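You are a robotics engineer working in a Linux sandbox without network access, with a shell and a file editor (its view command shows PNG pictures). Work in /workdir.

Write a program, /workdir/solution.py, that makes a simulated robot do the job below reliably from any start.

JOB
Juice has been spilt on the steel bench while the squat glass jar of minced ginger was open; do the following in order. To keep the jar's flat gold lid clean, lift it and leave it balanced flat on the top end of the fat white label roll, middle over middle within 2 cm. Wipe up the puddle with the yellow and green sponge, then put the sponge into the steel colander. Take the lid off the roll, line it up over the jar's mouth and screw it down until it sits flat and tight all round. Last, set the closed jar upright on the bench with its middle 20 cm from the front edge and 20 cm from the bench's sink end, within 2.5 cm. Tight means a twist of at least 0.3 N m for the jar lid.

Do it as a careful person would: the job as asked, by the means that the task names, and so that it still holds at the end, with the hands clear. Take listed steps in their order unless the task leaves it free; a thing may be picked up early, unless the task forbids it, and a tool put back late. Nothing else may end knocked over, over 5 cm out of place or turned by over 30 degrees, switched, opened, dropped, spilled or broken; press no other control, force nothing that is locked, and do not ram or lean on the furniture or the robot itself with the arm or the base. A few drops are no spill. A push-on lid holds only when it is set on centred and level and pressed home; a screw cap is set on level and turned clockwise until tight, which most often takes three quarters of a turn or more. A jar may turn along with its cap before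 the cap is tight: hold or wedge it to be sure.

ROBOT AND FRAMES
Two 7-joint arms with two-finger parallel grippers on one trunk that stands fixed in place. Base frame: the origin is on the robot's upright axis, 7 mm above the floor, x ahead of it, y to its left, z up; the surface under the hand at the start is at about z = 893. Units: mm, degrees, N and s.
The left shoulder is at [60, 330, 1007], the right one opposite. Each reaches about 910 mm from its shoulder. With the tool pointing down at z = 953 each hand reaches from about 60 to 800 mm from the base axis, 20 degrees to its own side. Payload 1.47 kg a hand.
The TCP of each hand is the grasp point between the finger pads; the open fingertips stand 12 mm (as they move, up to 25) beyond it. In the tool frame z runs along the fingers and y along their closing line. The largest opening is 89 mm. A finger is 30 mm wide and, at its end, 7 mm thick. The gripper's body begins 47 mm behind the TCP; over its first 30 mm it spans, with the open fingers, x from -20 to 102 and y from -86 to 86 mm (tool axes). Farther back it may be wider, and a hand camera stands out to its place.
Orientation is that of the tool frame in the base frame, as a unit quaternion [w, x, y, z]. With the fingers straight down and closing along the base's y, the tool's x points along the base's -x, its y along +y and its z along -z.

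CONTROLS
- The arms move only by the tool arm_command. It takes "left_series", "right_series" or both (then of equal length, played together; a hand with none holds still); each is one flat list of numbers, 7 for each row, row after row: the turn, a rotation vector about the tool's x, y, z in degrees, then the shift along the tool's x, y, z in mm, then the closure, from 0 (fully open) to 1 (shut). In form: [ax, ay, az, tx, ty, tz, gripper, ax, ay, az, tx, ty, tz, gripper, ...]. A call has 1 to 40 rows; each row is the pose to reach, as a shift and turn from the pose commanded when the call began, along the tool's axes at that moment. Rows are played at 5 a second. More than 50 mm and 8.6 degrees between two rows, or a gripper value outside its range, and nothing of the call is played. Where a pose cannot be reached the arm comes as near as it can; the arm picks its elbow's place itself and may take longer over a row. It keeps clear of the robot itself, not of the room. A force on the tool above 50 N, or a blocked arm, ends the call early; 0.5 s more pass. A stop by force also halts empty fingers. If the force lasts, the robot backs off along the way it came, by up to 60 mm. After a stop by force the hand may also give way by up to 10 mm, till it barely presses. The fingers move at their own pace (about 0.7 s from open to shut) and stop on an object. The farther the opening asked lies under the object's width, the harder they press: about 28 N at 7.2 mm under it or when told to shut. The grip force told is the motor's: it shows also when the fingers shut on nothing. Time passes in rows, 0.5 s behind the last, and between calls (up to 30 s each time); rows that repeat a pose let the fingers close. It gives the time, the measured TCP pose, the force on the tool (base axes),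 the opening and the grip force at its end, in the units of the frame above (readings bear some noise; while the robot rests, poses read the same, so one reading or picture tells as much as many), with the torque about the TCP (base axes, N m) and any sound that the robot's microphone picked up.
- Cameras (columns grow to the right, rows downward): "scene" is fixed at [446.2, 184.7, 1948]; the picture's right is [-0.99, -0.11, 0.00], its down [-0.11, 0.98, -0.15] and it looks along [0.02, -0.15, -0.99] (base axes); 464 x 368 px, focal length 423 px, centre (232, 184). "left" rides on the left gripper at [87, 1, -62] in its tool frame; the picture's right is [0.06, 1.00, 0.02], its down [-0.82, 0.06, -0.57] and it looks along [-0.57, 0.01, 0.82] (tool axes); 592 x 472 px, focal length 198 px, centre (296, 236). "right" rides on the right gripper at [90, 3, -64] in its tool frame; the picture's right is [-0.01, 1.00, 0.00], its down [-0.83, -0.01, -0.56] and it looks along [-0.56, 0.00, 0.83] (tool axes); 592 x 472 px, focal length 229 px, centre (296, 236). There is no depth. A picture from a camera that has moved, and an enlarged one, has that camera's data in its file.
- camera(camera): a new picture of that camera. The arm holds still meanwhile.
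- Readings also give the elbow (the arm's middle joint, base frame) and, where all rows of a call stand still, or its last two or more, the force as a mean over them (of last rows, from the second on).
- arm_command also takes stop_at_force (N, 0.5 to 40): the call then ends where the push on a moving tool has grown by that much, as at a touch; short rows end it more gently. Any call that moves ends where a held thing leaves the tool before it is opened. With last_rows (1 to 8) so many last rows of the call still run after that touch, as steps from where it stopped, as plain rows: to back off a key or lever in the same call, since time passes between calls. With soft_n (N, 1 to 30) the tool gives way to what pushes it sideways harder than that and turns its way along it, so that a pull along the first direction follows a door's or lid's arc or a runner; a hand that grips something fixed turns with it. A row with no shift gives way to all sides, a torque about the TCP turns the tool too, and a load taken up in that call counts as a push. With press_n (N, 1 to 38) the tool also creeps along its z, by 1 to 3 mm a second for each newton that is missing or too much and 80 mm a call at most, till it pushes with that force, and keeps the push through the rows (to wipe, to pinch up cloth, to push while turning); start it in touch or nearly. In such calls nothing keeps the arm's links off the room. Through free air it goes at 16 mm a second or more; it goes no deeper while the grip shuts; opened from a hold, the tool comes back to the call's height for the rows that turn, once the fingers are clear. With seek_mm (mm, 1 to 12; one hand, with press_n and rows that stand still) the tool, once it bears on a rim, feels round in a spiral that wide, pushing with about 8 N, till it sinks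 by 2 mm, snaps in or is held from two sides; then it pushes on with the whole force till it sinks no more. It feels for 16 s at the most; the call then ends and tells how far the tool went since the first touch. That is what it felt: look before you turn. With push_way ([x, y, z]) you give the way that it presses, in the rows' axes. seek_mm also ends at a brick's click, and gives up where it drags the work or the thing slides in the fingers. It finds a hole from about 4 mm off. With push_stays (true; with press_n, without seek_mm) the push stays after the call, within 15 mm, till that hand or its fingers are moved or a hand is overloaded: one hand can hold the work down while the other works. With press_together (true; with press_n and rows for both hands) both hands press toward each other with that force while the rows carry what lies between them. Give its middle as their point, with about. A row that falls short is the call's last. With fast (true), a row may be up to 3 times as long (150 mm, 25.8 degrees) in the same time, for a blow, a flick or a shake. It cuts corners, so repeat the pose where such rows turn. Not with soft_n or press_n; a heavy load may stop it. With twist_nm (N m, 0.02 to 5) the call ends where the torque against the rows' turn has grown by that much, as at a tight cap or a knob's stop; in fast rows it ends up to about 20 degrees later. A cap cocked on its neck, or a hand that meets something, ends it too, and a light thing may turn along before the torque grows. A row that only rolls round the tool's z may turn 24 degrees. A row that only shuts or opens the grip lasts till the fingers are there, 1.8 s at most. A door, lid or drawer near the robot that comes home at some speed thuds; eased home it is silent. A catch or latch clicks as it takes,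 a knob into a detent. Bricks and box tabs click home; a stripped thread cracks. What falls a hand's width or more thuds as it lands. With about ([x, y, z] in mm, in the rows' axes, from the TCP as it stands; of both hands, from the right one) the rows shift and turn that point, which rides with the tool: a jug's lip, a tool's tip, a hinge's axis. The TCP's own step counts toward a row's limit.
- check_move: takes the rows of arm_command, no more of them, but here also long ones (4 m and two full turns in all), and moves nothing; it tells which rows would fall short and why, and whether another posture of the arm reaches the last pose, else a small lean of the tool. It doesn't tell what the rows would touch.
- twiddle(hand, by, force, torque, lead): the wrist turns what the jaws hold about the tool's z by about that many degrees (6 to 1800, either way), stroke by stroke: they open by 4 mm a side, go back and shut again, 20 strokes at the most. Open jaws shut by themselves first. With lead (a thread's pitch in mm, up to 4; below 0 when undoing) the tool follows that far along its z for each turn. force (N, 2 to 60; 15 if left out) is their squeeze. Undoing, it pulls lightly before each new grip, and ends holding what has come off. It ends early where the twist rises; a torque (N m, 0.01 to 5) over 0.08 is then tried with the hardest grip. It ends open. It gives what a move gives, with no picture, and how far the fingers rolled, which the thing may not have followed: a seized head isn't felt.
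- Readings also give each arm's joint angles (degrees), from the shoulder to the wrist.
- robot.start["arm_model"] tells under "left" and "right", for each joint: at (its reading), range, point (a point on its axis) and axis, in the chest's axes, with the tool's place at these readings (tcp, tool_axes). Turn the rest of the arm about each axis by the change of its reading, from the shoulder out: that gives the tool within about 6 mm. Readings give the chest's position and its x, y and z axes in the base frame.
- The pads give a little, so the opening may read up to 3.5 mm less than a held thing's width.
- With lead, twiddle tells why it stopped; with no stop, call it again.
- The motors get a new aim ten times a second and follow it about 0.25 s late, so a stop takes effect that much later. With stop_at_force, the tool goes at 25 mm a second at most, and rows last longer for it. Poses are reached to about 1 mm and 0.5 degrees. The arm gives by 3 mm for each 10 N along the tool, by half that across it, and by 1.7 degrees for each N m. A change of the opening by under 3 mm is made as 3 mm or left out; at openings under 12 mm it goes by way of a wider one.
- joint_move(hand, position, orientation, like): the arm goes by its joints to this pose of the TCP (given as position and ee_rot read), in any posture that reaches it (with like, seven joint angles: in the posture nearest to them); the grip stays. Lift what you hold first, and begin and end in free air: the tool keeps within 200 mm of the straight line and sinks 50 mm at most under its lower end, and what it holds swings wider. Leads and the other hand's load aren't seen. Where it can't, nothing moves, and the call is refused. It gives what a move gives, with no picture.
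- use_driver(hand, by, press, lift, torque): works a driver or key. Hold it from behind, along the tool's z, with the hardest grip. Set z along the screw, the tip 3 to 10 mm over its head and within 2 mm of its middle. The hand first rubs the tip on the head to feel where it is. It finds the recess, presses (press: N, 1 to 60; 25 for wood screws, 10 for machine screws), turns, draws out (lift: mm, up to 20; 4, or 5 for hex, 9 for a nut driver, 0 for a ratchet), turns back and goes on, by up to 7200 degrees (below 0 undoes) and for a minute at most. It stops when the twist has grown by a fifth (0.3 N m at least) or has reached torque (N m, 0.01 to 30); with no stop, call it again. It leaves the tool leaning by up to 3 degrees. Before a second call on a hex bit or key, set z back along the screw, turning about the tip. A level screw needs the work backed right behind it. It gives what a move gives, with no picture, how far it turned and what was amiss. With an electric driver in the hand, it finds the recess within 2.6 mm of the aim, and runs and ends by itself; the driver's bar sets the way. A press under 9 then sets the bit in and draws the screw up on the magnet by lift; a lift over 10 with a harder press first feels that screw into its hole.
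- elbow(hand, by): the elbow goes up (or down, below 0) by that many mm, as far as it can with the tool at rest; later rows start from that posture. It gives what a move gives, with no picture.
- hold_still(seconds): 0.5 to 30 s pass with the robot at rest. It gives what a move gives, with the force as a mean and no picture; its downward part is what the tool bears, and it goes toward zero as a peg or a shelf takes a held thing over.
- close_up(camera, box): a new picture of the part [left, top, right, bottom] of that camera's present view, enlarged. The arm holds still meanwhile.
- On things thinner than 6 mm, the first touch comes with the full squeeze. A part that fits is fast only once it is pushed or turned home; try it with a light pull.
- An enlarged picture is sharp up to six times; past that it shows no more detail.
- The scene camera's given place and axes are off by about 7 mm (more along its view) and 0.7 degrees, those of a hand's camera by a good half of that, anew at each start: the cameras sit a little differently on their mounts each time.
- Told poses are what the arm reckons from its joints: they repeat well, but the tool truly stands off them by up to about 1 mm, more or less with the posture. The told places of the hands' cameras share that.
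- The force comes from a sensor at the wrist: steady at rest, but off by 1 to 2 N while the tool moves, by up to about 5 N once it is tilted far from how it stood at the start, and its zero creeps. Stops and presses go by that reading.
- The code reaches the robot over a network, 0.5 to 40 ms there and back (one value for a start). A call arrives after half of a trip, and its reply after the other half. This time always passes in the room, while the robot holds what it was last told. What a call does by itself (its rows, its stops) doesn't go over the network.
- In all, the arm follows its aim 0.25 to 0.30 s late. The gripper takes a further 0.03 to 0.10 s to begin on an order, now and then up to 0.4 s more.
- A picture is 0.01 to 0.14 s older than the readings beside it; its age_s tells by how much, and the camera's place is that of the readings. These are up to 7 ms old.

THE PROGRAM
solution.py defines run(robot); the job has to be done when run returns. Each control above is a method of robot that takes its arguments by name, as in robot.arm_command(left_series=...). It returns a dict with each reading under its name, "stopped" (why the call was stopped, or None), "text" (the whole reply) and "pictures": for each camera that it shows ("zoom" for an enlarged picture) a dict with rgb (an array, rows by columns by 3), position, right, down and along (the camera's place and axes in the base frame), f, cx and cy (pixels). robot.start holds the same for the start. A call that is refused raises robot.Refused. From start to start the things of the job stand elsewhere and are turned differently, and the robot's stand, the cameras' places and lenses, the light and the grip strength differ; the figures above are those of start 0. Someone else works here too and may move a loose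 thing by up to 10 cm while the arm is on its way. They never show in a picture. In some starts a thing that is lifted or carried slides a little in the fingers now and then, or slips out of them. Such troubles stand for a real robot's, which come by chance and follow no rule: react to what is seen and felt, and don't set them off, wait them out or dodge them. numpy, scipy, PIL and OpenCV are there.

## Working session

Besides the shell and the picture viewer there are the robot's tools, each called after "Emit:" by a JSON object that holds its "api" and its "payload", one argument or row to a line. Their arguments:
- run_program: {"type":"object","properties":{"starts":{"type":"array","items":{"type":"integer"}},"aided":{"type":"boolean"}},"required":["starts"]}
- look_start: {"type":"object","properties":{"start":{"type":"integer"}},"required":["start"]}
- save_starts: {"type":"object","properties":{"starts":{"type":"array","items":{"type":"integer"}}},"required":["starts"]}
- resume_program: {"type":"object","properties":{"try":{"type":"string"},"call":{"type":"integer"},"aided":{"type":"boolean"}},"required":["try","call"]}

Start 0 reads:
clock: 0.0
left_position: [294.0, 127.3, 1308.8]
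left_ee_rot: [0.0, 0.0, 1.0, 0.0]
left_force: [0.0, 0.0, 0.0]
left_torque: [0.0, 0.0, 0.0]
left_gripper_width: 88.8
left_grasp_force: 0.1
left_joint angles: [40.2, -12.4, 0.6, 69.5, 0.1, 123.0, -139.2]
left_elbow: [50.9, 336.9, 1304.0]
right_position: [362.5, -149.2, 1241.7]
right_ee_rot: [0.001, 0.0, 1.0, -0.001]
right_force: [0.0, 0.0, 0.0]
right_torque: [0.0, 0.0, 0.0]
right_gripper_width: 88.8
right_grasp_force: 0.1
right_joint angles: [62.4, -16.2, -23.2, 85.4, -6.8, 109.5, -142.2]
right_elbow: [61.9, -371.0, 1302.0]
chest position: [0.1, 0.2, 1007.0]
chest axes: [[1.0, 0.0002, 0.0], [-0.0002, 1.0, 0.0], [0.0, 0.0, 1.0]]
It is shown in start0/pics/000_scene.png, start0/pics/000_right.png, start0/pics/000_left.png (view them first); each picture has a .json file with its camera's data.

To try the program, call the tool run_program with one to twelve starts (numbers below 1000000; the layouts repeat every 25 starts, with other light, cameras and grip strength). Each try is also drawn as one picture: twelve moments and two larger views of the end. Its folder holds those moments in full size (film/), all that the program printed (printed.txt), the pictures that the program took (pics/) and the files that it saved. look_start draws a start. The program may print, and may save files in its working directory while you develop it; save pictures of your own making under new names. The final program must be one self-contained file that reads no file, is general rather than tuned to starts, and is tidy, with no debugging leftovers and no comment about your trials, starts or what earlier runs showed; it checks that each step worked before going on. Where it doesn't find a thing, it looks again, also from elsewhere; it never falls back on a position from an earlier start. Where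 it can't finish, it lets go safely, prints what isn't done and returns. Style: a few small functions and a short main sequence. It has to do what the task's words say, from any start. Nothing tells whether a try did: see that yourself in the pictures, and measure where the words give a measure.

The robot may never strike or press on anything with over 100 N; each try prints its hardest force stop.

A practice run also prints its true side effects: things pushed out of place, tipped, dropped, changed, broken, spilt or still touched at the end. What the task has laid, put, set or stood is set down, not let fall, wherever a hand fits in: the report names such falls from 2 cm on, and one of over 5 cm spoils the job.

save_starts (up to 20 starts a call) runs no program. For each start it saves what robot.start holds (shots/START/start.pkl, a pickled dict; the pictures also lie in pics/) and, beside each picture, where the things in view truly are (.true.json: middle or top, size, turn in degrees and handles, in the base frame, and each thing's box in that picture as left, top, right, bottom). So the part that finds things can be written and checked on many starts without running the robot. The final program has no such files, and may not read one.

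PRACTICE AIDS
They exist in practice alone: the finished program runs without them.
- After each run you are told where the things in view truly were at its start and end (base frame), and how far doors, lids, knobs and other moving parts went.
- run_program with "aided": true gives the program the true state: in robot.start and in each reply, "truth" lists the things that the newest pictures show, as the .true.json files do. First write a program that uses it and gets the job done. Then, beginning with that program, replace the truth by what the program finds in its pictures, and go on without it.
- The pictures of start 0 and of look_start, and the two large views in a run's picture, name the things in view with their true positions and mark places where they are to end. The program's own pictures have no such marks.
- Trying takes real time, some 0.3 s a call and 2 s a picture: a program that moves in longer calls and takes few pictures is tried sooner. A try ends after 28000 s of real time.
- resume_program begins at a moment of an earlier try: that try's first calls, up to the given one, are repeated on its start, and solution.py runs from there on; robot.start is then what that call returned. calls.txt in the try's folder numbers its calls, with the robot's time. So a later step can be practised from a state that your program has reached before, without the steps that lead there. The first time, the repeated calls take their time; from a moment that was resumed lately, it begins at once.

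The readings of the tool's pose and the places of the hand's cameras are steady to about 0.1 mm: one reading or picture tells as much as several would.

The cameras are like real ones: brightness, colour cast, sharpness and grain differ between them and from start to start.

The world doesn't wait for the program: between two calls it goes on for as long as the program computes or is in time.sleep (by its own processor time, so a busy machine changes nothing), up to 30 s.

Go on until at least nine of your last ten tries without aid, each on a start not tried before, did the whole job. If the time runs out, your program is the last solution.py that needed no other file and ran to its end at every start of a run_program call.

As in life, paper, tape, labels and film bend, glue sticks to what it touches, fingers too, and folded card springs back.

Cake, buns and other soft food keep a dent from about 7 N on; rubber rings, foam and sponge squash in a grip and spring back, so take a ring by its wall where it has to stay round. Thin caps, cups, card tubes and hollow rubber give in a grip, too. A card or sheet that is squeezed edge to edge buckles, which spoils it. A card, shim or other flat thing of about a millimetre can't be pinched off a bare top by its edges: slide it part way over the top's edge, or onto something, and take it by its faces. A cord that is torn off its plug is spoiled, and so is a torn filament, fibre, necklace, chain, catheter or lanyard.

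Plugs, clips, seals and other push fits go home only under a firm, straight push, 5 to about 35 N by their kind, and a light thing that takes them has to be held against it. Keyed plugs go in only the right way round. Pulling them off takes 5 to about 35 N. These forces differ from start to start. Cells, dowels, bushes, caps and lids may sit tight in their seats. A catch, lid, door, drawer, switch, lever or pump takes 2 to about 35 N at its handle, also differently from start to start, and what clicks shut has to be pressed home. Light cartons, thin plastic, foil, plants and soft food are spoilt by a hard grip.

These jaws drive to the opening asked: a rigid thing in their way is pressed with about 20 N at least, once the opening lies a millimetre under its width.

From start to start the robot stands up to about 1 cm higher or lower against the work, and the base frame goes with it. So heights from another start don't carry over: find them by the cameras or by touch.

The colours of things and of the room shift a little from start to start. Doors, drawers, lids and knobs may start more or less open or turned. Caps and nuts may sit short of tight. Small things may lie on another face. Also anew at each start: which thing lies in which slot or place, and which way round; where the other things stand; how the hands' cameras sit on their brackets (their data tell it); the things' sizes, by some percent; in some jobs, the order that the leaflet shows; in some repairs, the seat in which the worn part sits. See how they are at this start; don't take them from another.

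```bash
cd /workdir && ls -laR . | head -50 && cat start0/pics/*.json && nproc && free -g && python3 -c "import cv2, scipy, numpy; print(cv2.__version__, scipy.__version__, numpy.__version__)"; python3 --version; pip list 2>/dev/null
```

```text
.:
total 16
drwxr-xr-x  4 agent agent 4096 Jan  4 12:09 .
drwxr-xr-x 22 root  root  4096 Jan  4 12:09 ..
drwxr-xr-x  2 agent agent 4096 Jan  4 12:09 pics
drwxr-xr-x  3 agent agent 4096 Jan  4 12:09 start0

./pics:
total 8
drwxr-xr-x 2 agent agent 4096 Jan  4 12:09 .
drwxr-xr-x 4 agent agent 4096 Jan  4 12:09 ..

./start0:
total 12
drwxr-xr-x 3 agent agent 4096 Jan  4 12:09 .
drwxr-xr-x 4 agent agent 4096 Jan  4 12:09 ..
drwxr-xr-x 2 agent agent 4096 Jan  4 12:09 pics

./start0/pics:
total 1052
drwxr-xr-x 2 agent agent   4096 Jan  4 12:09 .
drwxr-xr-x 3 agent agent   4096 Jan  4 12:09 ..
-rw-r--r-- 1 agent agent    197 Jan  1  1970 000_left.json
-rw-r--r-- 1 agent agent 398853 Jan  1  1970 000_left.png
-rw-r--r-- 1 agent agent    194 Jan  1  1970 000_right.json
-rw-r--r-- 1 agent agent 375334 Jan  1  1970 000_right.png
-rw-r--r-- 1 agent agent    196 Jan  1  1970 000_scene.json
-rw-r--r-- 1 agent agent 275560 Jan  1  1970 000_scene.png
{"position": [206.7, 128.9, 1371.7], "right": [-0.0573, 0.9981, -0.0223], "down": [0.8206, 0.0598, 0.5683], "along": [0.5687, 0.0142, -0.8225], "f": 198.1, "cx": 296.0, "cy": 236.0, "age_s": 0.026}{"position": [272.3, -146.6, 1305.5], "right": [0.0088, 1.0, 0.002], "down": [0.8295, -0.0085, 0.5585], "along": [0.5585, -0.0032, -0.8295], "f": 228.6, "cx": 296.0, "cy": 236.0, "age_s": 0.043}{"position": [446.2, 184.7, 1948.0], "right": [-0.9942, -0.1076, 0.0], "down": [-0.1064, 0.9832, -0.1486], "along": [0.016, -0.1477, -0.9889], "f": 423.0, "cx": 232.0, "cy": 184.0, "age_s": 0.046}2
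               total        used        free      shared  buff/cache   available
Mem:               3           0           3           0           0           3
Swap:              0           0           0
4.12.0 1.16.1 2.3.5
Python 3.13.15
```

View /workdir/start0/pics/000_scene.png

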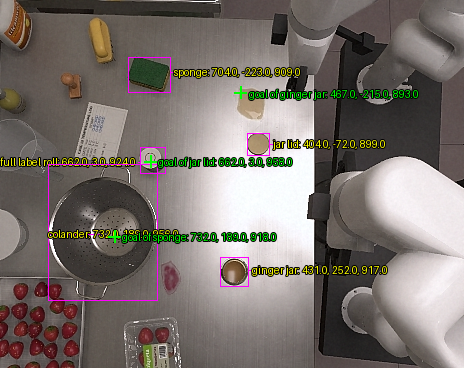

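View /workdir/start0/pics/000_right.png

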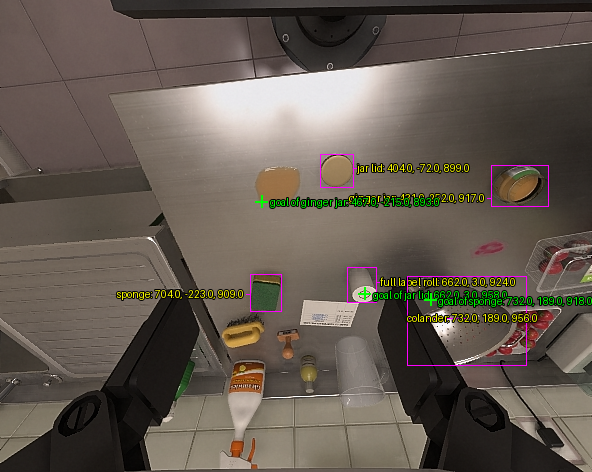

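View /workdir/start0/pics/000_left.png

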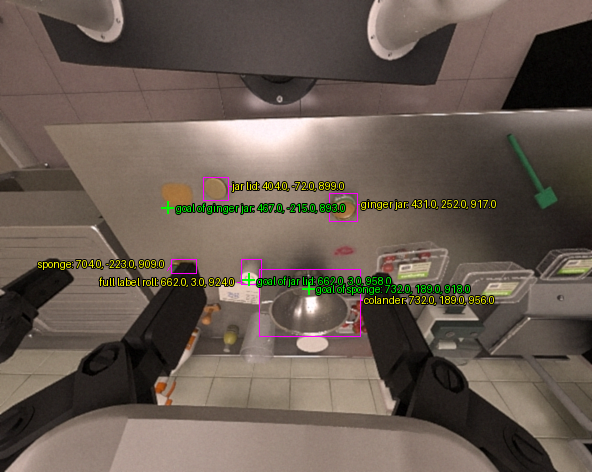

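Emit:
{"api": "save_starts", "payload": {
  "starts": [0,1,2,3,4,5,6,7,8,9,10,11,12,13,14,15,16,17,18,19]
}}

```text
shots/0: start.pkl, pics/000_scene.true.json, pics/000_right.true.json, pics/000_left.true.json
shots/1: start.pkl, pics/000_scene.true.json, pics/000_right.true.json, pics/000_left.true.json
shots/2: start.pkl, pics/000_scene.true.json, pics/000_right.true.json, pics/000_left.true.json
shots/3: start.pkl, pics/000_scene.true.json, pics/000_right.true.json, pics/000_left.true.json
shots/4: start.pkl, pics/000_scene.true.json, pics/000_right.true.json, pics/000_left.true.json
shots/5: start.pkl, pics/000_scene.true.json, pics/000_right.true.json, pics/000_left.true.json
shots/6: start.pkl, pics/000_scene.true.json, pics/000_right.true.json, pics/000_left.true.json
shots/7: start.pkl, pics/000_scene.true.json, pics/000_right.true.json, pics/000_left.true.json
shots/8: start.pkl, pics/000_scene.true.json, pics/000_right.true.json, pics/000_left.true.json
shots/9: start.pkl, pics/000_scene.true.json, pics/000_right.true.json, pics/000_left.true.json
shots/10: start.pkl, pics/000_scene.true.json, pics/000_right.true.json, pics/000_left.true.json
shots/11: start.pkl, pics/000_scene.true.json, pics/000_right.true.json, pics/000_left.true.json
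shots/12: start.pkl, pics/000_scene.true.json, pics/000_right.true.json, pics/000_left.true.json
shots/13: start.pkl, pics/000_scene.true.json, pics/000_right.true.json, pics/000_left.true.json
shots/14: start.pkl, pics/000_scene.true.json, pics/000_right.true.json, pics/000_left.true.json
shots/15: start.pkl, pics/000_scene.true.json, pics/000_right.true.json, pics/000_left.true.json
shots/16: start.pkl, pics/000_scene.true.json, pics/000_right.true.json, pics/000_left.true.json
shots/17: start.pkl, pics/000_scene.true.json, pics/000_right.true.json, pics/000_left.true.json
shots/18: start.pkl, pics/000_scene.true.json, pics/000_right.true.json, pics/000_left.true.json
shots/19: start.pkl, pics/000_scene.true.json, pics/000_right.true.json, pics/000_left.true.json
```

```bash
cd /workdir && ls -R shots | head -40; cat shots/0/pics/*scene.true.json
```

```text
shots:
0
1
10
11
12
13
14
15
16
17
18
19
2
3
4
5
6
7
8
9

shots/0:
pics
start.pkl

shots/0/pics:
000_left.json
000_left.png
000_left.true.json
000_right.json
000_right.png
000_right.true.json
000_scene.json
000_scene.png
000_scene.true.json

shots/1:
pics
start.pkl
{"time_s": 0.0, "things": [{"name": "jar lid", "centre": [404.0, -72.0, 899.0], "size": [57.0, 57.0, 11.0], "yaw": -68.0, "tilt": 0, "foot_top_z": [893.0, 904.0], "box": [247, 133, 269, 155]}, {"name": "full label roll", "centre": [662.0, 3.0, 924.0], "size": [52.0, 52.0, 62.0], "yaw": 149.0, "tilt": 0, "foot_top_z": [893.0, 955.0], "box": [140, 147, 165, 173]}, {"name": "sponge", "centre": [704.0, -223.0, 909.0], "corners": [[753.0, -202.0, 896.0], [665.0, -186.0, 896.0], [654.0, -244.0, 896.0], [742.0, -261.0, 922.0]], "top_z": 925.0, "box": [128, 57, 170, 92]}, {"name": "colander", "centre": [732.0, 189.0, 956.0], "size": [300.0, 236.0, 125.0], "yaw":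 -94.0, "tilt": 0, "foot_top_z": [893.0, 1018.0], "handles": [[721.0, 42.0, 1014.0], [742.0, 335.0, 1014.0]], "box": [48, 164, 157, 300]}, {"name": "ginger jar", "centre": [431.0, 252.0, 917.0], "size": [67.0, 67.0, 48.0], "yaw": -156.0, "tilt": 0, "foot_top_z": [893.0, 941.0], "box": [220, 257, 248, 286]}, {"name": "packing bench", "top": [649.0, 421.0, 893.0], "size": [1600.0, 820.0], "yaw": -86.0}]}
```

Emit:
{"api": "save_starts", "payload": {
  "starts": [20,21,22,23,24,25,26,27,28,29,30,31,32,33,34,35,36,37,38,39]
}}

```text
shots/20: start.pkl, pics/000_scene.true.json, pics/000_right.true.json, pics/000_left.true.json
shots/21: start.pkl, pics/000_scene.true.json, pics/000_right.true.json, pics/000_left.true.json
shots/22: start.pkl, pics/000_scene.true.json, pics/000_right.true.json, pics/000_left.true.json
shots/23: start.pkl, pics/000_scene.true.json, pics/000_right.true.json, pics/000_left.true.json
shots/24: start.pkl, pics/000_scene.true.json, pics/000_right.true.json, pics/000_left.true.json
shots/25: start.pkl, pics/000_scene.true.json, pics/000_right.true.json, pics/000_left.true.json
shots/26: start.pkl, pics/000_scene.true.json, pics/000_right.true.json, pics/000_left.true.json
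shots/27: start.pkl, pics/000_scene.true.json, pics/000_right.true.json, pics/000_left.true.json
shots/28: start.pkl, pics/000_scene.true.json, pics/000_right.true.json, pics/000_left.true.json
shots/29: start.pkl, pics/000_scene.true.json, pics/000_right.true.json, pics/000_left.true.json
shots/30: start.pkl, pics/000_scene.true.json, pics/000_right.true.json, pics/000_left.true.json
shots/31: start.pkl, pics/000_scene.true.json, pics/000_right.true.json, pics/000_left.true.json
shots/32: start.pkl, pics/000_scene.true.json, pics/000_right.true.json, pics/000_left.true.json
shots/33: start.pkl, pics/000_scene.true.json, pics/000_right.true.json, pics/000_left.true.json
shots/34: start.pkl, pics/000_scene.true.json, pics/000_right.true.json, pics/000_left.true.json
shots/35: start.pkl, pics/000_scene.true.json, pics/000_right.true.json, pics/000_left.true.json
shots/36: start.pkl, pics/000_scene.true.json, pics/000_right.true.json, pics/000_left.true.json
shots/37: start.pkl, pics/000_scene.true.json, pics/000_right.true.json, pics/000_left.true.json
shots/38: start.pkl, pics/000_scene.true.json, pics/000_right.true.json, pics/000_left.true.json
shots/39: start.pkl, pics/000_scene.true.json, pics/000_right.true.json, pics/000_left.true.json
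```

```bash
cd /workdir && python3 -c "
import pickle, json
s=pickle.load(open('shots/0/start.pkl','rb'))
for k,v in s.items():
    if k=='pictures':
        for c,p in v.items(): print(c,{a:(b.shape if a=='rgb' else b) for a,b in p.items()})
    else: print(k,repr(v))
for i in range(20):
    th={}
    for c in ['scene','left','right']:
        for t in json.load(open(f'shots/{i}/pics/000_{c}.true.json'))['things']: th[t['name']]=t
    print(i)
    for n,t in sorted(th.items()): print('   ',n,{k:v for k,v in t.items() if k not in('name','box')})
"

```

```text
stopped None
text 'clock: 0.0\nleft_position: [294.0, 127.3, 1308.8]\nleft_ee_rot: [0.0, 0.0, 1.0, 0.0]\nleft_force: [0.0, 0.0, 0.0]\nleft_torque: [0.0, 0.0, 0.0]\nleft_gripper_width: 88.8\nleft_grasp_force: 0.1\nleft_joint angles: [40.2, -12.4, 0.6, 69.5, 0.1, 123.0, -139.2]\nleft_elbow: [50.9, 336.9, 1304.0]\nright_position: [362.5, -149.2, 1241.7]\nright_ee_rot: [0.001, 0.0, 1.0, -0.001]\nright_force: [0.0, 0.0, 0.0]\nright_torque: [0.0, 0.0, 0.0]\nright_gripper_width: 88.8\nright_grasp_force: 0.1\nright_joint angles: [62.4, -16.2, -23.2, 85.4, -6.8, 109.5, -142.2]\nright_elbow: [61.9, -371.0, 1302.0]\nchest position: [0.1, 0.2, 1007.0]\nchest axes: [[1.0, 0.0002, 0.0], [-0.0002, 1.0, 0.0], [0.0, 0.0, 1.0]]'
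clock 0.0
left_position [294.0, 127.3, 1308.8]
left_ee_rot [0.0, 0.0, 1.0, 0.0]
left_force [0.0, 0.0, 0.0]
left_torque [0.0, 0.0, 0.0]
left_gripper_width 88.8
left_grasp_force 0.1
left_joint angles [40.2, -12.4, 0.6, 69.5, 0.1, 123.0, -139.2]
left_elbow [50.9, 336.9, 1304.0]
right_position [362.5, -149.2, 1241.7]
right_ee_rot [0.001, 0.0, 1.0, -0.001]
right_force [0.0, 0.0, 0.0]
right_torque [0.0, 0.0, 0.0]
right_gripper_width 88.8
right_grasp_force 0.1
right_joint angles [62.4, -16.2, -23.2, 85.4, -6.8, 109.5, -142.2]
right_elbow [61.9, -371.0, 1302.0]
chest position [0.1, 0.2, 1007.0]
chest axes [[1.0, 0.0002, 0.0], [-0.0002, 1.0, 0.0], [0.0, 0.0, 1.0]]
scene {'position': array([ 446.2,  184.7, 1948. ]), 'right': array([-0.9942, -0.1076,  0.    ]), 'down': array([-0.1064,  0.9832, -0.1486]), 'along': array([ 0.016 , -0.1477, -0.9889]), 'f': 423.0, 'cx': 232.0, 'cy': 184.0, 'age_s': 0.046, 'rgb': (368, 464, 3)}
right {'position': array([ 272.3, -146.6, 1305.5]), 'right': array([0.0088, 1.    , 0.002 ]), 'down': array([ 0.8295, -0.0085,  0.5585]), 'along': array([ 0.5585, -0.0032, -0.8295]), 'f': 228.6, 'cx': 296.0, 'cy': 236.0, 'age_s': 0.043, 'rgb': (472, 592, 3)}
left {'position': array([ 206.7,  128.9, 1371.7]), 'right': array([-0.0573,  0.9981, -0.0223]), 'down': array([0.8206, 0.0598, 0.5683]), 'along': array([ 0.5687,  0.0142, -0.8225]), 'f': 198.1, 'cx': 296.0, 'cy': 236.0, 'age_s': 0.026, 'rgb': (472, 592, 3)}
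arm_model {'left': {'at': [40.17, -12.42, 0.56, 69.45, 0.13, 122.95, -139.23], 'range': [[-175.0, 175.0], [-116.0, 118.0], [-175.0, 175.0], [-3.0, 181.0], [-175.0, 175.0], [-95.0, 178.0], [-175.0, 175.0]], 'point': [[60.0, 330.0, 0.0], [60.0, 330.0, 0.0], [11.8, 370.7, 286.1], [50.7, 337.2, 297.4], [236.2, 176.8, 548.8], [236.2, 176.8, 548.8], [293.7, 127.2, 451.9]], 'axis': [[0.0, 0.0, -1.0], [0.6451, 0.7641, 0.0], [0.1643, -0.1387, -0.9766], [0.6524, 0.7579, 0.0021], [-0.6351, 0.5482, -0.5442], [0.6533, 0.7571, 0.0002], [-0.0004, 0.0, 1.0]], 'slides': [False, False, False, False, False, False, False], 'tcp': [293.8, 127.2, 302.1], 'tool_axes': [[-1.0, 0.0003, -0.0004], [0.0003, 1.0, 0.0], [0.0004, 0.0, -1.0]]}, 'right': {'at': [62.42, -16.19, -23.15, 85.36, -6.78, 109.47, -142.19], 'range': [[-175.0, 175.0], [-116.0, 118.0], [-175.0, 175.0], [-3.0, 181.0], [-175.0, 175.0], [-95.0, 178.0], [-175.0, 175.0]], 'point': [[60.0, -330.0, 0.0], [60.0, -330.0, 0.0], [22.2, -402.4, 281.4], [61.9, -370.9, 294.8], [302.2, -195.5, 481.5], [302.2, -195.5, 481.5], [362.3, -149.0, 384.5]], 'axis': [[0.0, 0.0, 1.0], [-0.8864, 0.463, 0.0], [-0.1291, -0.2471, 0.9604], [-0.6401, 0.7604, 0.1096], [0.7444, 0.5787, 0.3331], [-0.6133, 0.7899, -0.0017], [0.0009, -0.0015, -1.0]], 'slides': [False, False, False, False, False, False, False], 'tcp': [362.4, -149.3, 234.7], 'tool_axes': [[-1.0, -0.0003, -0.0009], [-0.0003, 1.0, -0.0015], [0.0009, -0.0015, -1.0]]}}
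0
    colander {'centre': [732.0, 189.0, 956.0], 'size': [300.0, 236.0, 125.0], 'yaw': -94.0, 'tilt': 0, 'foot_top_z': [893.0, 1018.0], 'handles': [[721.0, 42.0, 1014.0], [742.0, 335.0, 1014.0]]}
    full label roll {'centre': [662.0, 3.0, 924.0], 'size': [52.0, 52.0, 62.0], 'yaw': 149.0, 'tilt': 0, 'foot_top_z': [893.0, 955.0]}
    ginger jar {'centre': [431.0, 252.0, 917.0], 'size': [67.0, 67.0, 48.0], 'yaw': -156.0, 'tilt': 0, 'foot_top_z': [893.0, 941.0]}
    jar lid {'centre': [404.0, -72.0, 899.0], 'size': [57.0, 57.0, 11.0], 'yaw': -68.0, 'tilt': 0, 'foot_top_z': [893.0, 904.0]}
    packing bench {'top': [649.0, 421.0, 893.0], 'size': [1600.0, 820.0], 'yaw': -86.0}
    sponge {'centre': [704.0, -223.0, 909.0], 'corners': [[753.0, -202.0, 896.0], [665.0, -186.0, 896.0], [654.0, -244.0, 896.0], [742.0, -261.0, 922.0]], 'top_z': 925.0}
1
    colander {'centre': [691.0, 224.0, 961.0], 'size': [300.0, 236.0, 125.0], 'yaw': -108.0, 'tilt': 0, 'foot_top_z': [899.0, 1024.0], 'handles': [[646.0, 84.0, 1020.0], [737.0, 364.0, 1020.0]]}
    full label roll {'centre': [625.0, -8.0, 930.0], 'size': [52.0, 52.0, 62.0], 'yaw': 158.0, 'tilt': 0, 'foot_top_z': [899.0, 961.0]}
    ginger jar {'centre': [233.0, 158.0, 923.0], 'size': [67.0, 67.0, 48.0], 'yaw': 3.0, 'tilt': 0, 'foot_top_z': [899.0, 947.0]}
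    jar lid {'centre': [332.0, -26.0, 904.0], 'size': [57.0, 57.0, 11.0], 'yaw': -88.0, 'tilt': 0, 'foot_top_z': [899.0, 910.0]}
    packing bench {'top': [620.0, 463.0, 899.0], 'size': [1600.0, 820.0], 'yaw': -89.0}
    sponge {'centre': [489.0, -315.0, 915.0], 'corners': [[539.0, -296.0, 902.0], [451.0, -276.0, 902.0], [438.0, -335.0, 902.0], [526.0, -354.0, 916.0]], 'top_z': 930.0}
2
    colander {'centre': [637.0, 319.0, 962.0], 'size': [300.0, 236.0, 125.0], 'yaw': -11.0, 'tilt': 0, 'foot_top_z': [899.0, 1024.0], 'handles': [[781.0, 291.0, 1020.0], [492.0, 347.0, 1020.0]]}
    full label roll {'centre': [620.0, -16.0, 930.0], 'size': [52.0, 52.0, 62.0], 'yaw': 165.0, 'tilt': 0, 'foot_top_z': [899.0, 961.0]}
    ginger jar {'centre': [318.0, 214.0, 923.0], 'size': [67.0, 67.0, 48.0], 'yaw': -31.0, 'tilt': 0, 'foot_top_z': [899.0, 947.0]}
    jar lid {'centre': [327.0, 75.0, 905.0], 'size': [57.0, 57.0, 11.0], 'yaw': -119.0, 'tilt': 0, 'foot_top_z': [899.0, 910.0]}
    packing bench {'top': [563.0, 580.0, 900.0], 'size': [1600.0, 820.0], 'yaw': -85.0}
    sponge {'centre': [431.0, 102.0, 916.0], 'corners': [[466.0, 143.0, 903.0], [407.0, 150.0, 903.0], [395.0, 61.0, 929.0], [455.0, 54.0, 903.0]], 'top_z': 931.0}
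3
    colander {'centre': [680.0, 244.0, 964.0], 'size': [300.0, 236.0, 125.0], 'yaw': -92.0, 'tilt': 0, 'foot_top_z': [901.0, 1026.0], 'handles': [[675.0, 97.0, 1022.0], [685.0, 391.0, 1022.0]]}
    full label roll {'centre': [490.0, 214.0, 932.0], 'size': [52.0, 52.0, 62.0], 'yaw': -74.0, 'tilt': 0, 'foot_top_z': [901.0, 963.0]}
    ginger jar {'centre': [405.0, 335.0, 925.0], 'size': [67.0, 67.0, 48.0], 'yaw': 8.0, 'tilt': 0, 'foot_top_z': [901.0, 949.0]}
    jar lid {'centre': [313.0, 32.0, 907.0], 'size': [57.0, 57.0, 11.0], 'yaw': -131.0, 'tilt': 0, 'foot_top_z': [901.0, 912.0]}
    packing bench {'top': [645.0, 487.0, 902.0], 'size': [1600.0, 820.0], 'yaw': -95.0}
    sponge {'centre': [496.0, -170.0, 918.0], 'corners': [[547.0, -153.0, 931.0], [500.0, -116.0, 905.0], [445.0, -186.0, 905.0], [492.0, -223.0, 905.0]], 'top_z': 933.0}
4
    colander {'centre': [709.0, 216.0, 966.0], 'size': [300.0, 236.0, 125.0], 'yaw': -77.0, 'tilt': 0, 'foot_top_z': [903.0, 1028.0], 'handles': [[742.0, 72.0, 1024.0], [677.0, 360.0, 1024.0]]}
    full label roll {'centre': [533.0, -187.0, 934.0], 'size': [52.0, 52.0, 62.0], 'yaw': 40.0, 'tilt': 0, 'foot_top_z': [903.0, 965.0]}
    ginger jar {'centre': [524.0, 11.0, 927.0], 'size': [67.0, 67.0, 48.0], 'yaw': -111.0, 'tilt': 0, 'foot_top_z': [903.0, 951.0]}
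    jar lid {'centre': [372.0, -28.0, 909.0], 'size': [57.0, 57.0, 11.0], 'yaw': -139.0, 'tilt': 0, 'foot_top_z': [903.0, 914.0]}
    packing bench {'top': [653.0, 452.0, 903.0], 'size': [1600.0, 820.0], 'yaw': -89.0}
    sponge {'centre': [406.0, -282.0, 919.0], 'corners': [[452.0, -254.0, 920.0], [363.0, -250.0, 932.0], [360.0, -310.0, 906.0], [449.0, -314.0, 906.0]], 'top_z': 935.0}
5
    colander {'centre': [630.0, 290.0, 954.0], 'size': [300.0, 236.0, 125.0], 'yaw': -98.0, 'tilt': 0, 'foot_top_z': [891.0, 1016.0], 'handles': [[608.0, 145.0, 1012.0], [651.0, 436.0, 1012.0]]}
    full label roll {'centre': [596.0, 51.0, 922.0], 'size': [52.0, 52.0, 62.0], 'yaw': 169.0, 'tilt': 0, 'foot_top_z': [891.0, 953.0]}
    ginger jar {'centre': [228.0, 369.0, 915.0], 'size': [67.0, 67.0, 48.0], 'yaw': -176.0, 'tilt': 0, 'foot_top_z': [891.0, 939.0]}
    jar lid {'centre': [292.0, 62.0, 897.0], 'size': [57.0, 57.0, 11.0], 'yaw': -43.0, 'tilt': 0, 'foot_top_z': [891.0, 902.0]}
    packing bench {'top': [577.0, 530.0, 892.0], 'size': [1600.0, 820.0], 'yaw': -90.0}
    sponge {'centre': [260.0, -171.0, 908.0], 'corners': [[313.0, -182.0, 895.0], [250.0, -118.0, 895.0], [207.0, -160.0, 909.0], [270.0, -224.0, 921.0]], 'top_z': 923.0}
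6
    colander {'centre': [719.0, 219.0, 968.0], 'size': [300.0, 236.0, 125.0], 'yaw': -104.0, 'tilt': 0, 'foot_top_z': [906.0, 1031.0], 'handles': [[685.0, 76.0, 1027.0], [753.0, 362.0, 1027.0]]}
    full label roll {'centre': [503.0, 175.0, 937.0], 'size': [52.0, 52.0, 62.0], 'yaw': 57.0, 'tilt': 0, 'foot_top_z': [906.0, 968.0]}
    ginger jar {'centre': [266.0, 61.0, 930.0], 'size': [67.0, 67.0, 48.0], 'yaw': 36.0, 'tilt': 0, 'foot_top_z': [906.0, 954.0]}
    jar lid {'centre': [370.0, -31.0, 911.0], 'size': [57.0, 57.0, 11.0], 'yaw': -84.0, 'tilt': 0, 'foot_top_z': [906.0, 917.0]}
    packing bench {'top': [657.0, 459.0, 906.0], 'size': [1600.0, 820.0], 'yaw': -89.0}
    sponge {'centre': [461.0, -230.0, 922.0], 'corners': [[513.0, -246.0, 923.0], [496.0, -189.0, 909.0], [410.0, -214.0, 909.0], [427.0, -272.0, 909.0]], 'top_z': 938.0}
7
    colander {'centre': [668.0, 326.0, 968.0], 'size': [300.0, 236.0, 125.0], 'yaw': -65.0, 'tilt': 0, 'foot_top_z': [906.0, 1031.0], 'handles': [[730.0, 193.0, 1027.0], [605.0, 459.0, 1027.0]]}
    full label roll {'centre': [522.0, 76.0, 937.0], 'size': [52.0, 52.0, 62.0], 'yaw': -107.0, 'tilt': 0, 'foot_top_z': [906.0, 968.0]}
    ginger jar {'centre': [453.0, 391.0, 930.0], 'size': [67.0, 67.0, 48.0], 'yaw': 35.0, 'tilt': 0, 'foot_top_z': [906.0, 954.0]}
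    jar lid {'centre': [339.0, 20.0, 911.0], 'size': [57.0, 57.0, 11.0], 'yaw': -88.0, 'tilt': 0, 'foot_top_z': [906.0, 917.0]}
    packing bench {'top': [575.0, 541.0, 906.0], 'size': [1600.0, 820.0], 'yaw': -84.0}
    sponge {'centre': [283.0, -200.0, 922.0], 'corners': [[336.0, -191.0, 935.0], [295.0, -147.0, 923.0], [230.0, -210.0, 909.0], [272.0, -253.0, 923.0]], 'top_z': 938.0}
8
    colander {'centre': [693.0, 310.0, 971.0], 'size': [300.0, 236.0, 125.0], 'yaw': -104.0, 'tilt': 0, 'foot_top_z': [909.0, 1034.0], 'handles': [[657.0, 167.0, 1030.0], [730.0, 453.0, 1030.0]]}
    full label roll {'centre': [696.0, 1.0, 940.0], 'size': [52.0, 52.0, 62.0], 'yaw': 165.0, 'tilt': 0, 'foot_top_z': [909.0, 971.0]}
    ginger jar {'centre': [528.0, -33.0, 933.0], 'size': [67.0, 67.0, 48.0], 'yaw': -112.0, 'tilt': 0, 'foot_top_z': [909.0, 957.0]}
    jar lid {'centre': [341.0, 66.0, 914.0], 'size': [57.0, 57.0, 11.0], 'yaw': -77.0, 'tilt': 0, 'foot_top_z': [909.0, 920.0]}
    packing bench {'top': [617.0, 544.0, 909.0], 'size': [1600.0, 820.0], 'yaw': -88.0}
    sponge {'centre': [493.0, -214.0, 925.0], 'corners': [[546.0, -206.0, 912.0], [465.0, -168.0, 938.0], [440.0, -222.0, 912.0], [521.0, -260.0, 912.0]], 'top_z': 940.0}
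9
    colander {'centre': [577.0, 215.0, 971.0], 'size': [300.0, 236.0, 125.0], 'yaw': 101.0, 'tilt': 0, 'foot_top_z': [908.0, 1033.0], 'handles': [[550.0, 360.0, 1029.0], [604.0, 71.0, 1029.0]]}
    full label roll {'centre': [538.0, -40.0, 939.0], 'size': [52.0, 52.0, 62.0], 'yaw': 70.0, 'tilt': 0, 'foot_top_z': [908.0, 970.0]}
    ginger jar {'centre': [217.0, 92.0, 932.0], 'size': [67.0, 67.0, 48.0], 'yaw': 136.0, 'tilt': 0, 'foot_top_z': [908.0, 956.0]}
    jar lid {'centre': [304.0, 44.0, 914.0], 'size': [57.0, 57.0, 11.0], 'yaw': -73.0, 'tilt': 0, 'foot_top_z': [908.0, 919.0]}
    packing bench {'top': [617.0, 501.0, 908.0], 'size': [1600.0, 820.0], 'yaw': -92.0}
    sponge {'centre': [287.0, -263.0, 925.0], 'corners': [[337.0, -245.0, 912.0], [251.0, -223.0, 938.0], [236.0, -281.0, 912.0], [323.0, -303.0, 912.0]], 'top_z': 940.0}
10
    colander {'centre': [670.0, 302.0, 955.0], 'size': [300.0, 236.0, 125.0], 'yaw': -80.0, 'tilt': 0, 'foot_top_z': [893.0, 1018.0], 'handles': [[697.0, 157.0, 1014.0], [643.0, 447.0, 1014.0]]}
    full label roll {'centre': [629.0, 112.0, 924.0], 'size': [52.0, 52.0, 62.0], 'yaw': -58.0, 'tilt': 0, 'foot_top_z': [893.0, 955.0]}
    ginger jar {'centre': [237.0, 150.0, 917.0], 'size': [67.0, 67.0, 48.0], 'yaw': -169.0, 'tilt': 0, 'foot_top_z': [893.0, 941.0]}
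    jar lid {'centre': [348.0, 55.0, 898.0], 'size': [57.0, 57.0, 11.0], 'yaw': -137.0, 'tilt': 0, 'foot_top_z': [893.0, 904.0]}
    packing bench {'top': [615.0, 533.0, 893.0], 'size': [1600.0, 820.0], 'yaw': -88.0}
    sponge {'centre': [673.0, -245.0, 909.0], 'corners': [[708.0, -204.0, 922.0], [649.0, -197.0, 896.0], [638.0, -286.0, 896.0], [697.0, -293.0, 922.0]], 'top_z': 924.0}
11
    colander {'centre': [647.0, 354.0, 959.0], 'size': [300.0, 236.0, 125.0], 'yaw': -102.0, 'tilt': 0, 'foot_top_z': [896.0, 1021.0], 'handles': [[618.0, 210.0, 1017.0], [677.0, 498.0, 1017.0]]}
    full label roll {'centre': [483.0, -4.0, 927.0], 'size': [52.0, 52.0, 62.0], 'yaw': -106.0, 'tilt': 0, 'foot_top_z': [896.0, 958.0]}
    ginger jar {'centre': [511.0, 138.0, 920.0], 'size': [67.0, 67.0, 48.0], 'yaw': 5.0, 'tilt': 0, 'foot_top_z': [896.0, 944.0]}
    jar lid {'centre': [325.0, 75.0, 902.0], 'size': [57.0, 57.0, 11.0], 'yaw': -39.0, 'tilt': 0, 'foot_top_z': [896.0, 907.0]}
    packing bench {'top': [576.0, 582.0, 896.0], 'size': [1600.0, 820.0], 'yaw': -86.0}
    sponge {'centre': [653.0, -41.0, 912.0], 'corners': [[700.0, -67.0, 913.0], [658.0, 12.0, 925.0], [605.0, -16.0, 899.0], [647.0, -95.0, 899.0]], 'top_z': 928.0}
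12
    colander {'centre': [708.0, 239.0, 960.0], 'size': [300.0, 236.0, 125.0], 'yaw': -107.0, 'tilt': 0, 'foot_top_z': [898.0, 1023.0], 'handles': [[665.0, 99.0, 1019.0], [751.0, 380.0, 1019.0]]}
    full label roll {'centre': [453.0, 112.0, 929.0], 'size': [52.0, 52.0, 62.0], 'yaw': -28.0, 'tilt': 0, 'foot_top_z': [898.0, 960.0]}
    ginger jar {'centre': [474.0, 359.0, 922.0], 'size': [67.0, 67.0, 48.0], 'yaw': -60.0, 'tilt': 0, 'foot_top_z': [898.0, 946.0]}
    jar lid {'centre': [358.0, 15.0, 903.0], 'size': [57.0, 57.0, 11.0], 'yaw': -69.0, 'tilt': 0, 'foot_top_z': [898.0, 909.0]}
    packing bench {'top': [655.0, 484.0, 898.0], 'size': [1600.0, 820.0], 'yaw': -91.0}
    sponge {'centre': [466.0, -279.0, 914.0], 'corners': [[515.0, -256.0, 901.0], [426.0, -243.0, 901.0], [417.0, -302.0, 901.0], [506.0, -315.0, 915.0]], 'top_z': 929.0}
13
    colander {'centre': [685.0, 278.0, 958.0], 'size': [300.0, 236.0, 125.0], 'yaw': -92.0, 'tilt': 0, 'foot_top_z': [895.0, 1020.0], 'handles': [[681.0, 131.0, 1016.0], [689.0, 425.0, 1016.0]]}
    full label roll {'centre': [432.0, 59.0, 926.0], 'size': [52.0, 52.0, 62.0], 'yaw': 73.0, 'tilt': 0, 'foot_top_z': [895.0, 957.0]}
    ginger jar {'centre': [424.0, 318.0, 919.0], 'size': [67.0, 67.0, 48.0], 'yaw': -117.0, 'tilt': 0, 'foot_top_z': [895.0, 943.0]}
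    jar lid {'centre': [338.0, 10.0, 901.0], 'size': [57.0, 57.0, 11.0], 'yaw': -80.0, 'tilt': 0, 'foot_top_z': [895.0, 906.0]}
    packing bench {'top': [611.0, 515.0, 895.0], 'size': [1600.0, 820.0], 'yaw': -87.0}
    sponge {'centre': [646.0, -243.0, 911.0], 'corners': [[688.0, -209.0, 898.0], [630.0, -192.0, 912.0], [605.0, -278.0, 924.0], [663.0, -295.0, 898.0]], 'top_z': 927.0}
14
    colander {'centre': [692.0, 186.0, 971.0], 'size': [300.0, 236.0, 125.0], 'yaw': -90.0, 'tilt': 0, 'foot_top_z': [908.0, 1033.0], 'handles': [[691.0, 39.0, 1029.0], [692.0, 333.0, 1029.0]]}
    full label roll {'centre': [531.0, -28.0, 939.0], 'size': [52.0, 52.0, 62.0], 'yaw': -98.0, 'tilt': 0, 'foot_top_z': [908.0, 970.0]}
    ginger jar {'centre': [234.0, 1.0, 932.0], 'size': [67.0, 67.0, 48.0], 'yaw': -46.0, 'tilt': 0, 'foot_top_z': [908.0, 956.0]}
    jar lid {'centre': [331.0, -26.0, 914.0], 'size': [57.0, 57.0, 11.0], 'yaw': -150.0, 'tilt': 0, 'foot_top_z': [908.0, 919.0]}
    packing bench {'top': [664.0, 428.0, 908.0], 'size': [1600.0, 820.0], 'yaw': -96.0}
    sponge {'centre': [502.0, -148.0, 924.0], 'corners': [[551.0, -170.0, 925.0], [541.0, -111.0, 911.0], [453.0, -127.0, 911.0], [463.0, -186.0, 911.0]], 'top_z': 940.0}
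15
    colander {'centre': [682.0, 262.0, 970.0], 'size': [300.0, 236.0, 125.0], 'yaw': -94.0, 'tilt': 0, 'foot_top_z': [907.0, 1032.0], 'handles': [[673.0, 115.0, 1028.0], [692.0, 409.0, 1028.0]]}
    full label roll {'centre': [674.0, -132.0, 938.0], 'size': [52.0, 52.0, 62.0], 'yaw': -24.0, 'tilt': 0, 'foot_top_z': [907.0, 969.0]}
    ginger jar {'centre': [463.0, 158.0, 931.0], 'size': [67.0, 67.0, 48.0], 'yaw': -86.0, 'tilt': 0, 'foot_top_z': [907.0, 955.0]}
    jar lid {'centre': [345.0, -13.0, 913.0], 'size': [57.0, 57.0, 11.0], 'yaw': -126.0, 'tilt': 0, 'foot_top_z': [907.0, 918.0]}
    packing bench {'top': [609.0, 476.0, 907.0], 'size': [1600.0, 820.0], 'yaw': -88.0}
    sponge {'centre': [290.0, -240.0, 924.0], 'corners': [[330.0, -204.0, 936.0], [272.0, -189.0, 925.0], [250.0, -276.0, 911.0], [308.0, -291.0, 925.0]], 'top_z': 939.0}
16
    colander {'centre': [672.0, 307.0, 963.0], 'size': [300.0, 236.0, 125.0], 'yaw': -104.0, 'tilt': 0, 'foot_top_z': [901.0, 1026.0], 'handles': [[635.0, 165.0, 1022.0], [709.0, 450.0, 1022.0]]}
    full label roll {'centre': [773.0, -77.0, 932.0], 'size': [52.0, 52.0, 62.0], 'yaw': 124.0, 'tilt': 0, 'foot_top_z': [901.0, 963.0]}
    ginger jar {'centre': [349.0, 198.0, 925.0], 'size': [67.0, 67.0, 48.0], 'yaw': 24.0, 'tilt': 0, 'foot_top_z': [901.0, 949.0]}
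    jar lid {'centre': [354.0, 22.0, 906.0], 'size': [57.0, 57.0, 11.0], 'yaw': -60.0, 'tilt': 0, 'foot_top_z': [901.0, 912.0]}
    packing bench {'top': [596.0, 522.0, 901.0], 'size': [1600.0, 820.0], 'yaw': -86.0}
    sponge {'centre': [521.0, 6.0, 917.0], 'corners': [[575.0, 4.0, 918.0], [543.0, 55.0, 904.0], [467.0, 8.0, 904.0], [499.0, -43.0, 904.0]], 'top_z': 933.0}
17
    colander {'centre': [732.0, 221.0, 961.0], 'size': [300.0, 236.0, 125.0], 'yaw': -105.0, 'tilt': 0, 'foot_top_z': [898.0, 1023.0], 'handles': [[694.0, 78.0, 1019.0], [769.0, 363.0, 1019.0]]}
    full label roll {'centre': [720.0, 15.0, 929.0], 'size': [52.0, 52.0, 62.0], 'yaw': 74.0, 'tilt': 0, 'foot_top_z': [898.0, 960.0]}
    ginger jar {'centre': [435.0, 173.0, 922.0], 'size': [67.0, 67.0, 48.0], 'yaw': 167.0, 'tilt': 0, 'foot_top_z': [898.0, 946.0]}
    jar lid {'centre': [387.0, -36.0, 904.0], 'size': [57.0, 57.0, 11.0], 'yaw': -133.0, 'tilt': 0, 'foot_top_z': [898.0, 909.0]}
    packing bench {'top': [683.0, 450.0, 899.0], 'size': [1600.0, 820.0], 'yaw': -91.0}
    sponge {'centre': [609.0, -169.0, 915.0], 'corners': [[661.0, -180.0, 902.0], [599.0, -115.0, 915.0], [556.0, -157.0, 902.0], [618.0, -222.0, 902.0]], 'top_z': 930.0}
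18
    colander {'centre': [583.0, 176.0, 955.0], 'size': [300.0, 236.0, 125.0], 'yaw': 63.0, 'tilt': 0, 'foot_top_z': [893.0, 1018.0], 'handles': [[649.0, 308.0, 1014.0], [517.0, 45.0, 1014.0]]}
    full label roll {'centre': [627.0, -25.0, 924.0], 'size': [52.0, 52.0, 62.0], 'yaw': 70.0, 'tilt': 0, 'foot_top_z': [893.0, 955.0]}
    ginger jar {'centre': [328.0, 124.0, 917.0], 'size': [67.0, 67.0, 48.0], 'yaw': -39.0, 'tilt': 0, 'foot_top_z': [893.0, 941.0]}
    jar lid {'centre': [332.0, 30.0, 898.0], 'size': [57.0, 57.0, 11.0], 'yaw': -117.0, 'tilt': 0, 'foot_top_z': [893.0, 904.0]}
    packing bench {'top': [631.0, 496.0, 893.0], 'size': [1600.0, 820.0], 'yaw': -92.0}
    sponge {'centre': [337.0, -243.0, 909.0], 'corners': [[383.0, -214.0, 922.0], [328.0, -190.0, 896.0], [292.0, -272.0, 896.0], [347.0, -296.0, 910.0]], 'top_z': 925.0}
19
    colander {'centre': [709.0, 276.0, 961.0], 'size': [300.0, 236.0, 125.0], 'yaw': -96.0, 'tilt': 0, 'foot_top_z': [899.0, 1024.0], 'handles': [[693.0, 130.0, 1020.0], [725.0, 422.0, 1020.0]]}
    full label roll {'centre': [472.0, 44.0, 930.0], 'size': [52.0, 52.0, 62.0], 'yaw': 170.0, 'tilt': 0, 'foot_top_z': [899.0, 961.0]}
    ginger jar {'centre': [387.0, 291.0, 923.0], 'size': [67.0, 67.0, 48.0], 'yaw': -84.0, 'tilt': 0, 'foot_top_z': [899.0, 947.0]}
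    jar lid {'centre': [346.0, 40.0, 904.0], 'size': [57.0, 57.0, 11.0], 'yaw': -137.0, 'tilt': 0, 'foot_top_z': [899.0, 910.0]}
    packing bench {'top': [659.0, 520.0, 899.0], 'size': [1600.0, 820.0], 'yaw': -92.0}
    sponge {'centre': [584.0, -128.0, 915.0], 'corners': [[636.0, -143.0, 902.0], [577.0, -75.0, 928.0], [532.0, -113.0, 902.0], [590.0, -182.0, 902.0]], 'top_z': 930.0}
```

```bash
mkdir -p /workdir/dev /workdir/view && cd /workdir && cat > dev/mont.py <<'EOF'
import cv2, numpy as np, sys
def montage(files, cols, out, scale=1.0, labels=None):
    ims=[]
    for i,f in enumerate(files):
        im=cv2.imread(f) if isinstance(f,str) else f
        if scale!=1: im=cv2.resize(im,None,fx=scale,fy=scale,interpolation=cv2.INTER_CUBIC if scale>1 else cv2.INTER_AREA)
        im=im.copy()
        if labels: cv2.putText(im,str(labels[i]),(4,16),0,0.55,(0,255,255),2)
        ims.append(im)
    h=max(i.shape[0] for i in ims); w=max(i.shape[1] for i in ims)
    rows=(len(ims)+cols-1)//cols
    M=np.zeros((rows*h,cols*w,3),np.uint8)
    for i,im in enumerate(ims):
        M[(i//cols)*h:(i//cols)*h+im.shape[0],(i%cols)*w:(i%cols)*w+im.shape[1]]=im
    cv2.imwrite(out,M)
EOF
python3 -c "
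import sys; sys.path.insert(0,'dev')
from mont import *
montage([f'shots/{i}/pics/000_scene.png' for i in range(12)],4,'view/a.png',labels=range(12))
montage([f'shots/{i}/pics/000_scene.png' for i in range(12,28)],4,'view/b.png',labels=range(12,28))
"

```

```text
(no output)
```

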